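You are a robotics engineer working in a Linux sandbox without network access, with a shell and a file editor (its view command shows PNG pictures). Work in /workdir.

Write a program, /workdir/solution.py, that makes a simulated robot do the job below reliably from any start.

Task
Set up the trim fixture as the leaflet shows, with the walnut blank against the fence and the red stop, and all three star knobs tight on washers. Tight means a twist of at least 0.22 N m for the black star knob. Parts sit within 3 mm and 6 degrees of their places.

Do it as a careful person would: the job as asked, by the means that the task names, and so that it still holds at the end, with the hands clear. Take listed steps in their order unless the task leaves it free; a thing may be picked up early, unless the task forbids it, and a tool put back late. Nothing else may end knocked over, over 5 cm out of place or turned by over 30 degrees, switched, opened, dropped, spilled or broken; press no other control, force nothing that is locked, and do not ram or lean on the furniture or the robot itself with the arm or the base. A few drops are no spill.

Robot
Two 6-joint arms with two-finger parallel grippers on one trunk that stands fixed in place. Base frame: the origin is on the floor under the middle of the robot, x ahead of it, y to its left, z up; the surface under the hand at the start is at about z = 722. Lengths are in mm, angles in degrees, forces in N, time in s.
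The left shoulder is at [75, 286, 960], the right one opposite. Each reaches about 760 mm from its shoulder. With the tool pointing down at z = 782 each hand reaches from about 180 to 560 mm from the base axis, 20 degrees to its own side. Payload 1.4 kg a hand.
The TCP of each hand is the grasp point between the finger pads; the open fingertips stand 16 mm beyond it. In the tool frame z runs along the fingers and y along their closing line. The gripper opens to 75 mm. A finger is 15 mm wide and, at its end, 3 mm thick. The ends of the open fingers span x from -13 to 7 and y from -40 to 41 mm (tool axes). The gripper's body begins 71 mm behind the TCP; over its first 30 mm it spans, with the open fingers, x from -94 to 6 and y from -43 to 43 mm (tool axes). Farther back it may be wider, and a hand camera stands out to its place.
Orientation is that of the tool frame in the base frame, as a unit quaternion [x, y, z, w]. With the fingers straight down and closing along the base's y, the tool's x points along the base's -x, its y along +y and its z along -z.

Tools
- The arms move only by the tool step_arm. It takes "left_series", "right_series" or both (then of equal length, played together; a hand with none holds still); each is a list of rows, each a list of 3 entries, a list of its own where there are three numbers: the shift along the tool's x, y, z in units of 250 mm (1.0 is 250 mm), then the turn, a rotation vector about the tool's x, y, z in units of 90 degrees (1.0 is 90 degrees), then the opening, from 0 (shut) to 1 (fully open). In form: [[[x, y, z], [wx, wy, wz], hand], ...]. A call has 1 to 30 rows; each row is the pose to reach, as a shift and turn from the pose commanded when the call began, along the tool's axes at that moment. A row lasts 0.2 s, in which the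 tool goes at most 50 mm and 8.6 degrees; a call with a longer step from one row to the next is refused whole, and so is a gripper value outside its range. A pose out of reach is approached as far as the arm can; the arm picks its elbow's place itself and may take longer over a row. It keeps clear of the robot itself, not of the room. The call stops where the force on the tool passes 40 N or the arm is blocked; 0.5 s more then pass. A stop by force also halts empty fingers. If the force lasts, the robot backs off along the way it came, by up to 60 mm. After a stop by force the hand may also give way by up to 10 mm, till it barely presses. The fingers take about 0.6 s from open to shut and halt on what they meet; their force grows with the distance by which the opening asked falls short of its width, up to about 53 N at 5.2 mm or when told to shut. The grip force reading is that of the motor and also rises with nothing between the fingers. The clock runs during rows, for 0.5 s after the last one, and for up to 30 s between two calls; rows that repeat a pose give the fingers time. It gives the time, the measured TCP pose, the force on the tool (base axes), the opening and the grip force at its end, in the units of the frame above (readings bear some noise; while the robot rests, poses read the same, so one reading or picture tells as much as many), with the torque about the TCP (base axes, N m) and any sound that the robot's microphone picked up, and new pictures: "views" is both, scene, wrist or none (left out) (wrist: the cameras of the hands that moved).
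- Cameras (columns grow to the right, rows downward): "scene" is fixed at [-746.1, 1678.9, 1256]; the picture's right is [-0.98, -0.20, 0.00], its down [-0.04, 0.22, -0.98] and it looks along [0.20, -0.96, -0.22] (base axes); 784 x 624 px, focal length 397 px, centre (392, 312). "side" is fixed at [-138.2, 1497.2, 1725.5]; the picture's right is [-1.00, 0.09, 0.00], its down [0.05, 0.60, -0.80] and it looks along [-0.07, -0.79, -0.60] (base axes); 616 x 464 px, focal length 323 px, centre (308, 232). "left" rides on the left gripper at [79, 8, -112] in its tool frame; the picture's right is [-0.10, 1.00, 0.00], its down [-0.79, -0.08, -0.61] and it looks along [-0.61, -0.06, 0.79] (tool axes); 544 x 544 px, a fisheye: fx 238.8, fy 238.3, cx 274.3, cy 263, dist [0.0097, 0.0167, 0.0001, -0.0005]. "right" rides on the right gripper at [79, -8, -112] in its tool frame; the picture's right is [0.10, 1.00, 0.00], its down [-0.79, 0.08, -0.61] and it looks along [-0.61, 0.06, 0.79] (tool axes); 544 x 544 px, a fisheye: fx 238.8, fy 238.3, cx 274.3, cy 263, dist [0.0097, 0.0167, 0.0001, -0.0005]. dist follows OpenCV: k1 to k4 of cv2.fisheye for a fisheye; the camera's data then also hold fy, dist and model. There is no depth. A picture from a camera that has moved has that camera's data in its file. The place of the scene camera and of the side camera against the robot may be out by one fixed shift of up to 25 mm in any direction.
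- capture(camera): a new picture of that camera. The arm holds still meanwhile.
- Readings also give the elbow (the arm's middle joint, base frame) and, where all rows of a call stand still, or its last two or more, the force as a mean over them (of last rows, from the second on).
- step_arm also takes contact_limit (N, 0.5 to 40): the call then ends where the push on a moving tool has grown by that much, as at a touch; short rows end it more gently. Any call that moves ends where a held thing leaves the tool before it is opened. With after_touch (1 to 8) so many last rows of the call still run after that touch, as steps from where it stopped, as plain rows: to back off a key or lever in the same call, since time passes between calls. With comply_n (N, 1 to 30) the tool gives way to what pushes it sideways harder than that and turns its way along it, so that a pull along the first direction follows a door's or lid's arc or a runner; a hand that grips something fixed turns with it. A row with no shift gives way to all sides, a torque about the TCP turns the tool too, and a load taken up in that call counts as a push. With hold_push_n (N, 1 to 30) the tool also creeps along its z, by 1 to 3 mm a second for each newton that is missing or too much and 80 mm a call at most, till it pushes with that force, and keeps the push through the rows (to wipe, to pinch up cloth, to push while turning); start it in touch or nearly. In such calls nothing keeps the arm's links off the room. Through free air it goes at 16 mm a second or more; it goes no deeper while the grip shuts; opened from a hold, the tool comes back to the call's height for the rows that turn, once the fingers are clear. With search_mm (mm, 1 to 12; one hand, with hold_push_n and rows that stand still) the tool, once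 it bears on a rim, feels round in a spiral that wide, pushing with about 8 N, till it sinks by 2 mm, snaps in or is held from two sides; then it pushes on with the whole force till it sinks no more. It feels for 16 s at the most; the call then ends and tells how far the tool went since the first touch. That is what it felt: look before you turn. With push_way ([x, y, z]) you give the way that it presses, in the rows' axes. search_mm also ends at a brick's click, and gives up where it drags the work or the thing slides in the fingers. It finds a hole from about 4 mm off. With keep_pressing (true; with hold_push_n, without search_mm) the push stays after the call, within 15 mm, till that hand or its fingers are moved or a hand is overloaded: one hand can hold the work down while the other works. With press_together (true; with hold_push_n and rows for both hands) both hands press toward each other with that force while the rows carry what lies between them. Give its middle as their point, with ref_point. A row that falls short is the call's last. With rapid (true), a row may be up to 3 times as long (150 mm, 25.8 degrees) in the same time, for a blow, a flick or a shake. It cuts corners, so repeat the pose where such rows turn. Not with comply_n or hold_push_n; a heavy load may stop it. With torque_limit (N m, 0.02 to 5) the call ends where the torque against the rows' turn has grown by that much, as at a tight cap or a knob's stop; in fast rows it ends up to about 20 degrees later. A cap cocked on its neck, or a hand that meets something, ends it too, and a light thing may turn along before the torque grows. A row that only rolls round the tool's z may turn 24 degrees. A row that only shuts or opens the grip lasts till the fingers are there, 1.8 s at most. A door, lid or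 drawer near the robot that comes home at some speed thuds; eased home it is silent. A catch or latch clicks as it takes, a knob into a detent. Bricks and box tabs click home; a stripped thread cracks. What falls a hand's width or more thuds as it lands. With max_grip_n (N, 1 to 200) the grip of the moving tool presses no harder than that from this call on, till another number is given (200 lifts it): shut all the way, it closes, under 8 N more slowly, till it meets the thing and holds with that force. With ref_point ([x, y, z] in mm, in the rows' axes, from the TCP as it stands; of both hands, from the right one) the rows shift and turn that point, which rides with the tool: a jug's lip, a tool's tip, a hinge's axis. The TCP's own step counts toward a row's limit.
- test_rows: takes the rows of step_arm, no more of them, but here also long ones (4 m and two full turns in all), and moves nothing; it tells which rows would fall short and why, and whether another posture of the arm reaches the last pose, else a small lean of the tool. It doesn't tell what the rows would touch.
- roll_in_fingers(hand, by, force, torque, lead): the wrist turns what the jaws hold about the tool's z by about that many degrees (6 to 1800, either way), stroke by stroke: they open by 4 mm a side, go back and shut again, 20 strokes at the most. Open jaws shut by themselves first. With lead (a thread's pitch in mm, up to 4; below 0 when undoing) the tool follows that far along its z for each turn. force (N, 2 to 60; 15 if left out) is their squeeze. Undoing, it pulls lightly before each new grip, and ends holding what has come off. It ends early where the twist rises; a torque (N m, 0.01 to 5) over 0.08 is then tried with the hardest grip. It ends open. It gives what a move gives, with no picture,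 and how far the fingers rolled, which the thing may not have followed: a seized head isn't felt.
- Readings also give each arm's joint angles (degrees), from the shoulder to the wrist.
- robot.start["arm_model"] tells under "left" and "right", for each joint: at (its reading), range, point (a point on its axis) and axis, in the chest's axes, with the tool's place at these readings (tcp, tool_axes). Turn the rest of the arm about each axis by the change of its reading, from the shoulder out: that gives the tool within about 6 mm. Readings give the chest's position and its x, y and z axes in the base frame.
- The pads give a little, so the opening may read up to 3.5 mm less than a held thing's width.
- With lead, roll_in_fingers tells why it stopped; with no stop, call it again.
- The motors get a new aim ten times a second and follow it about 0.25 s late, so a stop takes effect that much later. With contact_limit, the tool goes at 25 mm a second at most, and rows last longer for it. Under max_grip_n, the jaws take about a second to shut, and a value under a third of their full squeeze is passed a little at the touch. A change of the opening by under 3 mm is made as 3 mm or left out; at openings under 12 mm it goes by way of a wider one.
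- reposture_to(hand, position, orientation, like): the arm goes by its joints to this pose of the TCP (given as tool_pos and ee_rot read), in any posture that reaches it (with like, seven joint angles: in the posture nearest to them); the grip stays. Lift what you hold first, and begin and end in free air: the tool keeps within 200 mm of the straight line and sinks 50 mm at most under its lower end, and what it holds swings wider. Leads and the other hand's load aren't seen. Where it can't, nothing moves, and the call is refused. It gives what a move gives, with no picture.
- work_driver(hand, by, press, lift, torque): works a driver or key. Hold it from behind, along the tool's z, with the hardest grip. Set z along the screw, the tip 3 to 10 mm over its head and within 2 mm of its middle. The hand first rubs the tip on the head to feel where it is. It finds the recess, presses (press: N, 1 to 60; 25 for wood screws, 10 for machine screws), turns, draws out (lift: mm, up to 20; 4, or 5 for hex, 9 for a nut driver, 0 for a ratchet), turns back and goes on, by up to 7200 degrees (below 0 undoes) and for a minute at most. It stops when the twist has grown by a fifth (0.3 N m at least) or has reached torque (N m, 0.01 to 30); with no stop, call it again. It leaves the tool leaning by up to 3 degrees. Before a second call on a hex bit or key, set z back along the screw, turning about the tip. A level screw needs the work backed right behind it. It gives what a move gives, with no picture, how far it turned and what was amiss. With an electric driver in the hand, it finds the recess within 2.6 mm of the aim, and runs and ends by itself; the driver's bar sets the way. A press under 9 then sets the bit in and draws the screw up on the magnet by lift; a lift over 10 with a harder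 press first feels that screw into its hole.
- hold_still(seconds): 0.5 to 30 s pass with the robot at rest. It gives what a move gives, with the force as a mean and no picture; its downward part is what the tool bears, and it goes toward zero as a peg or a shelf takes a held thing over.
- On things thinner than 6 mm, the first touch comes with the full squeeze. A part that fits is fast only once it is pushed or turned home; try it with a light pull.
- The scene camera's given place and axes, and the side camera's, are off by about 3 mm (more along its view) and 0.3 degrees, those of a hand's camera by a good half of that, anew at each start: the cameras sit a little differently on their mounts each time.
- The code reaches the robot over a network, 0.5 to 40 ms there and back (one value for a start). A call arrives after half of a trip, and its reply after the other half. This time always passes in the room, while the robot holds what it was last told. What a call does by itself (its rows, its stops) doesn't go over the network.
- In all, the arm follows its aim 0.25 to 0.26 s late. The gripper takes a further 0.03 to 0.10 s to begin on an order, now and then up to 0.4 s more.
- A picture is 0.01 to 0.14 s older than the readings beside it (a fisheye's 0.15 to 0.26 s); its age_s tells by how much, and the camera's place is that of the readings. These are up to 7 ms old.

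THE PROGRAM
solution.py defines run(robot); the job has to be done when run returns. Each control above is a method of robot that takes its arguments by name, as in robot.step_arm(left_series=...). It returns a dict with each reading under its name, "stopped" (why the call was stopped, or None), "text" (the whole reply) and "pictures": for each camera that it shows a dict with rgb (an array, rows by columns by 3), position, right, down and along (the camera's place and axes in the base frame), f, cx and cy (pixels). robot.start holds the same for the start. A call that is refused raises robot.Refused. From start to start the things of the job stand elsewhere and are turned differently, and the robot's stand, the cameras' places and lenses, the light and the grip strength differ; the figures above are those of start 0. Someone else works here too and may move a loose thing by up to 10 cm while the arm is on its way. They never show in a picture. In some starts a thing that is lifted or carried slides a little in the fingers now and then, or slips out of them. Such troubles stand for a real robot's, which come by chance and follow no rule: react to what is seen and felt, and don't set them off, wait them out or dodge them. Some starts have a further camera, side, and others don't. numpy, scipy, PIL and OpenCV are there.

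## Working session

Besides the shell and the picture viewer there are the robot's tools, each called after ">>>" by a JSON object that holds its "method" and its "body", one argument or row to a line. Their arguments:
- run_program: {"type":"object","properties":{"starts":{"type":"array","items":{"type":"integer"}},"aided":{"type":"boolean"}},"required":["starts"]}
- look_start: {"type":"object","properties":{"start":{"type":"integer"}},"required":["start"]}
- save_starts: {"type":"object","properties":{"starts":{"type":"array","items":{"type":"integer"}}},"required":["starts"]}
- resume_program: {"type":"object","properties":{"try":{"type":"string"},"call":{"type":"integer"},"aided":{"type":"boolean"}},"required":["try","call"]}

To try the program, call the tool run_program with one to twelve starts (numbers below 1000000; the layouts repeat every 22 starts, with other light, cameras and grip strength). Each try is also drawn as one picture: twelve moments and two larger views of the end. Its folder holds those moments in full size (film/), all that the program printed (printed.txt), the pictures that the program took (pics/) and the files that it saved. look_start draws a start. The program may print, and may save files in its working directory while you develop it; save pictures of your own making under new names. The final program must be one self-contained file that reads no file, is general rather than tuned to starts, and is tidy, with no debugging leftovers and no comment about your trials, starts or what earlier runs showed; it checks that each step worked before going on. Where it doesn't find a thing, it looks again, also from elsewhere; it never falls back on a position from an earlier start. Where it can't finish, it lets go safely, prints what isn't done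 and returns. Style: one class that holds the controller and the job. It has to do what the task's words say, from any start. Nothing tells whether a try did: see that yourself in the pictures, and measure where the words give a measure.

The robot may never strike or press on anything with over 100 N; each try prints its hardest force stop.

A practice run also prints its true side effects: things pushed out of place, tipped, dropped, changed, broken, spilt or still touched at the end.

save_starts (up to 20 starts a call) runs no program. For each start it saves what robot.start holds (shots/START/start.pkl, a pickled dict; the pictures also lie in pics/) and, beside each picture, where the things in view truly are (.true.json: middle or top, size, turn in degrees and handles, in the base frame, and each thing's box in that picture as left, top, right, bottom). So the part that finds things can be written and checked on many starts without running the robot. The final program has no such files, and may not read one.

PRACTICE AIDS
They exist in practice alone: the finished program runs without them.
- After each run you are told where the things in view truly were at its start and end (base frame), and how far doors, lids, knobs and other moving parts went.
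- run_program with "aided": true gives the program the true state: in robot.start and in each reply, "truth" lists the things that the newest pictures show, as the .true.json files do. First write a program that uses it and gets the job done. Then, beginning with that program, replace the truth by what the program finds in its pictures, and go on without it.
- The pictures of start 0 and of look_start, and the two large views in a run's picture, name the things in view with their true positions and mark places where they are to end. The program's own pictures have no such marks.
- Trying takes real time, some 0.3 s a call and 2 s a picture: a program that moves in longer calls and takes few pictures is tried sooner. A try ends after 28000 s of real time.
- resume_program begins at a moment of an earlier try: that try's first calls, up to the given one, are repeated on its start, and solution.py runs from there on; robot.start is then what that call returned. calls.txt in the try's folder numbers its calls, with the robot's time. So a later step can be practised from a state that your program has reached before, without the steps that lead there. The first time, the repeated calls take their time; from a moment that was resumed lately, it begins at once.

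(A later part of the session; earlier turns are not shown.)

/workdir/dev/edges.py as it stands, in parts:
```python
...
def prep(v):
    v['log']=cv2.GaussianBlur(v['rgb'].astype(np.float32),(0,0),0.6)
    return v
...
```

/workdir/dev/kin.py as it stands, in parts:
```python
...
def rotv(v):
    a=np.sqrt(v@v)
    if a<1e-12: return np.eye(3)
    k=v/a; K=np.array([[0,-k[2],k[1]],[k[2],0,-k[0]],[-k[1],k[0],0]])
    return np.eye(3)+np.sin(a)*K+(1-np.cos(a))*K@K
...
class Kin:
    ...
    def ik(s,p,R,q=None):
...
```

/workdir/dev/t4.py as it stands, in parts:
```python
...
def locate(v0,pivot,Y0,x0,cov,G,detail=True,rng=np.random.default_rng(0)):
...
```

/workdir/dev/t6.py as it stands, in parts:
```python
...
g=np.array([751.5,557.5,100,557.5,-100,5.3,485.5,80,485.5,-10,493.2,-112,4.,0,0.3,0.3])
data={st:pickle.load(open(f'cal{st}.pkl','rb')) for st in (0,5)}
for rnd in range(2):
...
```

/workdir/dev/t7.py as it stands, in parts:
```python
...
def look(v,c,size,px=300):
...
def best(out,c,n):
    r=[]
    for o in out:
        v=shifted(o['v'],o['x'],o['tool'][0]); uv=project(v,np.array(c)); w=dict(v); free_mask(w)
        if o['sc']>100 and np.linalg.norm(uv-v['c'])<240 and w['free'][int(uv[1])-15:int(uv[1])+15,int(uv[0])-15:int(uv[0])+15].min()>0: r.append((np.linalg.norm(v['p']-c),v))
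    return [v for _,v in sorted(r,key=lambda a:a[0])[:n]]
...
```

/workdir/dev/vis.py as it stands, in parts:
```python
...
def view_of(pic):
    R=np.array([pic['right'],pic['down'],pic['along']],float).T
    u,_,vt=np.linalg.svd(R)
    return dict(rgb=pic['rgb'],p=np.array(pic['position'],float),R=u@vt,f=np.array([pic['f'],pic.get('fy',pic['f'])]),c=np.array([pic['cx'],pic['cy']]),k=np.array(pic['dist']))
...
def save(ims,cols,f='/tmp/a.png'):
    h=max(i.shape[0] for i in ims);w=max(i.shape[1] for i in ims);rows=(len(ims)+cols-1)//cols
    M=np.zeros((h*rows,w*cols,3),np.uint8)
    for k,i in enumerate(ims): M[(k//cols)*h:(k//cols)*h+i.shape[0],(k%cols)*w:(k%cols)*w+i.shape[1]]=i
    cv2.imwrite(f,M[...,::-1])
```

```bash
cd /workdir/dev; cat > t18.py <<'E'
from t4 import *
np.set_printoptions(suppress=True,linewidth=200,precision=2,floatmode='fixed',sign=' ')
G=dict(pz=751.6,holes=[(557.7,100),(557.7,-100)],hr=5.3,studs=[(486,80),(486,-10),(493.6,-112)],sr=4.)
for st in (0,12):
    am,out=pickle.load(open(f'../runs/012_start{st}/out.pkl','rb')); h='left'; K=Kin(am[h],np.array([0,0,960.])); x=np.zeros(6);cov=np.diag(np.r_[[7]*3,[np.radians(3)]*3]**2); first=None
    for tag,qc,r,last in out:
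        v=prep(view_of(r['pictures'][h])); v['free']=np.ones((544,544),np.float32); b=cv2.GaussianBlur(v['rgb'].astype(np.float32),(0,0),1.2).max(-1); m=cv2.dilate((b<75).astype(np.uint8),np.ones((5,5),np.uint8)); m[:222]=0; v['free'][m>0]=0
        p=np.array(last[h+'_tool_pos']);R=Rot.from_quat(last[h+'_ee_rot']).as_matrix(); q=np.array(last[h+'_joint angles'])[J]
        x,H,sc,n=locate(v,p,140,x,cov,G); cov=np.diag(np.r_[[1.5]*3,[np.radians(.5)]*3]**2)
        qr=K.ik(p,R,q)[0]; qt=K.ik(p+x[:3],rotv(x[3:])@R,q)[0]
        if first is None: first=qr,qt,x
        print('%-9s'%tag,'read',qr-first[0],'true-read',qt-first[1]-qr+first[0],'dx',x[:3]-first[2][:3],int(sc))
E
python3 t18.py
```

```text
dither    read [ 0.00  0.00  0.00  0.00  0.00  0.00] true-read [ 0.00  0.00  0.00  0.00  0.00  0.00] dx [ 0.00  0.00  0.00] 265
off 0.00  read [ 0.03  0.10 -0.17  0.18 -0.02 -0.08] true-read [-0.02 -0.03  0.02 -0.00  0.03  0.01] dx [ 0.03  0.20  0.12] 265
off 0.35  read [ 0.16  0.13  0.03  0.21  0.09  0.05] true-read [-0.10 -0.06  0.06 -0.03 -0.03 -0.01] dx [ 0.16  0.70  0.16] 271
off 0.70  read [ 0.19  0.10  0.15  0.12  0.10  0.08] true-read [-0.12 -0.09  0.05 -0.05 -0.04 -0.04] dx [ 0.36  0.80  0.44] 270
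off 0.00  read [ 0.10  0.15  0.00  0.22  0.09  0.10] true-read [-0.04 -0.05  0.07 -0.03 -0.02  0.01] dx [-0.09  0.26  0.07] 268
off -0.35 read [-0.12  0.06  0.05  0.13 -0.06 -0.10] true-read [ 0.13 -0.06  0.15 -0.06  0.07  0.01] dx [-0.70 -0.70 -0.22] 269
off -0.70 read [-0.20  0.07 -0.04  0.20 -0.19 -0.16] true-read [ 0.16 -0.03  0.16 -0.05  0.11  0.04] dx [-0.87 -0.81 -0.45] 270
off 0.00  read [ 0.04  0.09 -0.00  0.18  0.08 -0.06] true-read [-0.03 -0.05  0.08  0.00 -0.02 -0.00] dx [-0.28  0.24  0.04] 271
pulse 1   read [ 0.39  0.01  0.13  0.49  0.35  0.36] true-read [ 0.04 -0.07  0.10 -0.05  0.05  0.03] dx [-0.28 -0.15  0.01] 264
pulse 1   read [ 0.57  0.07  0.02  0.82  0.74  0.85] true-read [ 0.12 -0.06  0.07 -0.03  0.05  0.03] dx [-0.33 -0.74  0.06] 274
pulse 1   read [ 0.68  0.03  0.11  0.84  1.12  1.03] true-read [ 0.17 -0.02 -0.01  0.03  0.06  0.05] dx [-0.36 -1.12  0.10] 274
pulse 1   read [ 0.77  0.10 -0.04  1.32  1.46  1.44] true-read [ 0.09 -0.05  0.05 -0.02  0.04  0.02] dx [-0.25 -0.56  0.02] 275
pulse 1   read [ 0.81  0.00  0.14  1.53  1.81  1.81] true-read [ 0.15 -0.07  0.09  0.00  0.04  0.05] dx [-0.61 -0.97 -0.00] 273
pulse -1  read [ 0.51  0.07  0.03  1.59  1.26  1.45] true-read [-0.01 -0.11  0.11 -0.01  0.01 -0.02] dx [-0.29  0.21  0.18] 271
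pulse -1  read [ 0.44  0.07 -0.03  1.50  1.00  1.06] true-read [-0.06 -0.05  0.08 -0.04  0.00  0.02] dx [ 0.03  0.47 -0.08] 273
pulse -1  read [ 0.38  0.14 -0.07  1.29  0.64  0.79] true-read [-0.03 -0.03  0.02  0.01  0.02  0.01] dx [ 0.01  0.28  0.01] 273
pulse -1  read [ 0.25  0.11 -0.03  1.13  0.25  0.37] true-read [-0.04 -0.10  0.15 -0.06  0.02  0.03] dx [-0.19  0.41  0.07] 275
pulse -1  read [ 0.11  0.13 -0.16  1.04 -0.26 -0.07] true-read [-0.05 -0.06  0.11 -0.06  0.03  0.03] dx [-0.10  0.45 -0.09] 272
pulse -1  read [ 0.05 -0.01  0.21  0.55 -0.62 -0.43] true-read [-0.05 -0.10  0.14 -0.06 -0.00  0.01] dx [-0.21  0.44  0.10] 275
pulse -1  read [-0.08  0.04  0.10  0.55 -1.01 -0.64] true-read [-0.05 -0.06  0.10 -0.06  0.02  0.01] dx [-0.04  0.45  0.01] 272
pulse 1   read [ 0.20  0.06  0.03  0.89 -0.60 -0.17] true-read [ 0.12 -0.04  0.01  0.02  0.05  0.04] dx [-0.29 -0.83  0.15] 274
pulse 1   read [ 0.35  0.14 -0.10  1.09 -0.22  0.16] true-read [ 0.08 -0.04  0.01  0.05  0.05  0.03] dx [-0.30 -0.48  0.17] 273
pulse 1   read [ 0.52  0.13 -0.08  1.36  0.15  0.54] true-read [ 0.13 -0.09  0.09  0.00  0.07  0.05] dx [-0.55 -0.76  0.14] 271
pulse 1   read [ 0.79  0.10 -0.02  1.62  0.54  1.01] true-read [ 0.10 -0.01  0.02  0.01  0.05  0.02] dx [-0.27 -0.65 -0.14] 271
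pulse 1   read [ 0.89  0.07  0.05  1.85  0.78  1.31] true-read [ 0.04 -0.02 -0.01  0.03  0.03  0.00] dx [-0.07 -0.27 -0.01] 271
dither    read [ 0.00  0.00  0.00  0.00  0.00  0.00] true-read [ 0.00  0.00  0.00  0.00  0.00  0.00] dx [ 0.00  0.00  0.00] 281
off 0.00  read [ 0.00  0.04 -0.10  0.06  0.00  0.00] true-read [ 0.01  0.01 -0.02  0.03  0.02  0.02] dx [-0.07 -0.01  0.01] 278
off 0.35  read [ 0.14  0.08 -0.06 -0.01  0.13 -0.00] true-read [-0.09 -0.01 -0.04  0.05 -0.04 -0.01] dx [ 0.19  0.59  0.23] 280
off 0.70  read [ 0.18  0.20  0.04  0.00  0.11  0.05] true-read [-0.06 -0.05 -0.06  0.08 -0.01 -0.02] dx [ 0.25  0.40  0.65] 284
off 0.00  read [ 0.07  0.20 -0.15  0.19  0.10  0.06] true-read [ 0.03 -0.02 -0.02  0.05 -0.01  0.01] dx [-0.12 -0.21  0.27] 286
off -0.35 read [-0.02  0.02  0.00 -0.01  0.12  0.08] true-read [ 0.09  0.03 -0.00  0.07  0.07  0.00] dx [-0.50 -0.37 -0.25] 284
off -0.70 read [-0.07  0.05 -0.15  0.09 -0.02 -0.08] true-read [ 0.09  0.07 -0.02  0.04  0.07  0.05] dx [-0.40 -0.45 -0.49] 286
off 0.00  read [ 0.05  0.09 -0.08  0.01  0.12  0.03] true-read [ 0.02  0.00 -0.04  0.06  0.03 -0.00] dx [-0.05 -0.03  0.16] 283
pulse 1   read [ 0.16  0.20 -0.33  0.74  0.30  0.12] true-read [ 0.08  0.01 -0.04  0.06  0.02  0.04] dx [-0.27 -0.54  0.15] 286
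pulse 1   read [ 0.25  0.17 -0.30  1.14  0.62  0.31] true-read [-0.02  0.06 -0.15  0.14 -0.00 -0.01] dx [ 0.13  0.15  0.36] 290
pulse 1   read [ 0.40  0.05 -0.07  1.53  0.93  0.42] true-read [-0.00  0.03 -0.14  0.15 -0.01 -0.02] dx [ 0.10  0.04  0.65] 283
pulse 1   read [ 0.38  0.12 -0.16  2.06  1.21  0.51] true-read [ 0.06  0.05 -0.19  0.17 -0.01 -0.02] dx [ 0.07 -0.48  0.80] 284
pulse 1   read [ 0.51  0.08 -0.16  2.59  1.39  0.62] true-read [ 0.00  0.07 -0.20  0.16  0.03 -0.01] dx [ 0.32  0.06  0.84] 278
pulse -1  read [ 0.46  0.14 -0.23  2.22  1.20  0.48] true-read [-0.19  0.10 -0.22  0.16  0.01 -0.06] dx [ 0.75  1.41  0.63] 284
pulse -1  read [ 0.22  0.10 -0.09  1.73  0.84  0.14] true-read [-0.04 -0.01 -0.06  0.08 -0.01 -0.02] dx [ 0.06  0.32  0.62] 280
pulse -1  read [ 0.07  0.17 -0.29  1.59  0.49 -0.08] true-read [-0.15  0.01 -0.06  0.06 -0.01 -0.03] dx [ 0.35  1.10  0.47] 281
pulse -1  read [ 0.00  0.19 -0.32  1.32  0.26 -0.26] true-read [-0.12  0.02 -0.06  0.08 -0.00 -0.02] dx [ 0.18  0.90  0.35] 282
pulse -1  read [-0.10  0.06 -0.03  0.79 -0.06 -0.43] true-read [-0.13 -0.01 -0.05  0.07 -0.00 -0.03] dx [ 0.28  0.97  0.45] 282
pulse -1  read [-0.17  0.18 -0.34  0.71 -0.28 -0.48] true-read [-0.09  0.03 -0.01  0.02  0.00  0.02] dx [ 0.05  0.71 -0.07] 287
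pulse -1  read [-0.37  0.25 -0.40  0.53 -0.67 -0.76] true-read [-0.07 -0.04  0.03  0.02  0.00 -0.02] dx [-0.07  0.58  0.18] 286
pulse 1   read [-0.07  0.22 -0.34  0.90 -0.28 -0.38] true-read [ 0.01 -0.01 -0.00  0.05  0.01 -0.01] dx [-0.22  0.07  0.19] 286
pulse 1   read [ 0.11  0.19 -0.28  1.48 -0.09 -0.21] true-read [-0.01  0.02 -0.12  0.13  0.01  0.01] dx [ 0.05  0.09  0.56] 285
pulse 1   read [ 0.33  0.29 -0.49  2.19  0.23  0.09] true-read [ 0.01  0.06 -0.18  0.15  0.02 -0.02] dx [ 0.20 -0.03  0.65] 284
pulse 1   read [ 0.53  0.17 -0.28  2.50  0.45  0.29] true-read [-0.00  0.10 -0.26  0.22  0.00 -0.03] dx [ 0.34  0.01  0.81] 277
pulse 1   read [ 0.68  0.22 -0.34  2.99  0.64  0.41] true-read [-0.02  0.06 -0.21  0.21  0.00 -0.05] dx [ 0.20  0.21  0.95] 284
```

```bash
cd /workdir/dev; cat > t19.py <<'E'
from t7 import *
ims=[]
for st,cs in ((0,[(443,-48,746),(558,-314,734)]),(5,[(365,-151,739)])):
  am,out=pickle.load(open(f'cal{st}.pkl','rb'))
  for c in cs:
    for v in best(out,c,12)[::2]:
        im,to=look(v,c,64,256); im=(255*np.minimum(1,im/150.)**0.7).astype(np.uint8)
        d=v['p']-c; cv2.putText(im,'%d el%d az%d'%(np.linalg.norm(d),np.degrees(np.arcsin(d[2]/np.linalg.norm(d))),np.degrees(np.arctan2(d[1],d[0]))),(3,12),0,0.45,(255,0,0))
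        ims.append(im)
save(ims,6)
E
python3 t19.py
```

```text
(no output)
```

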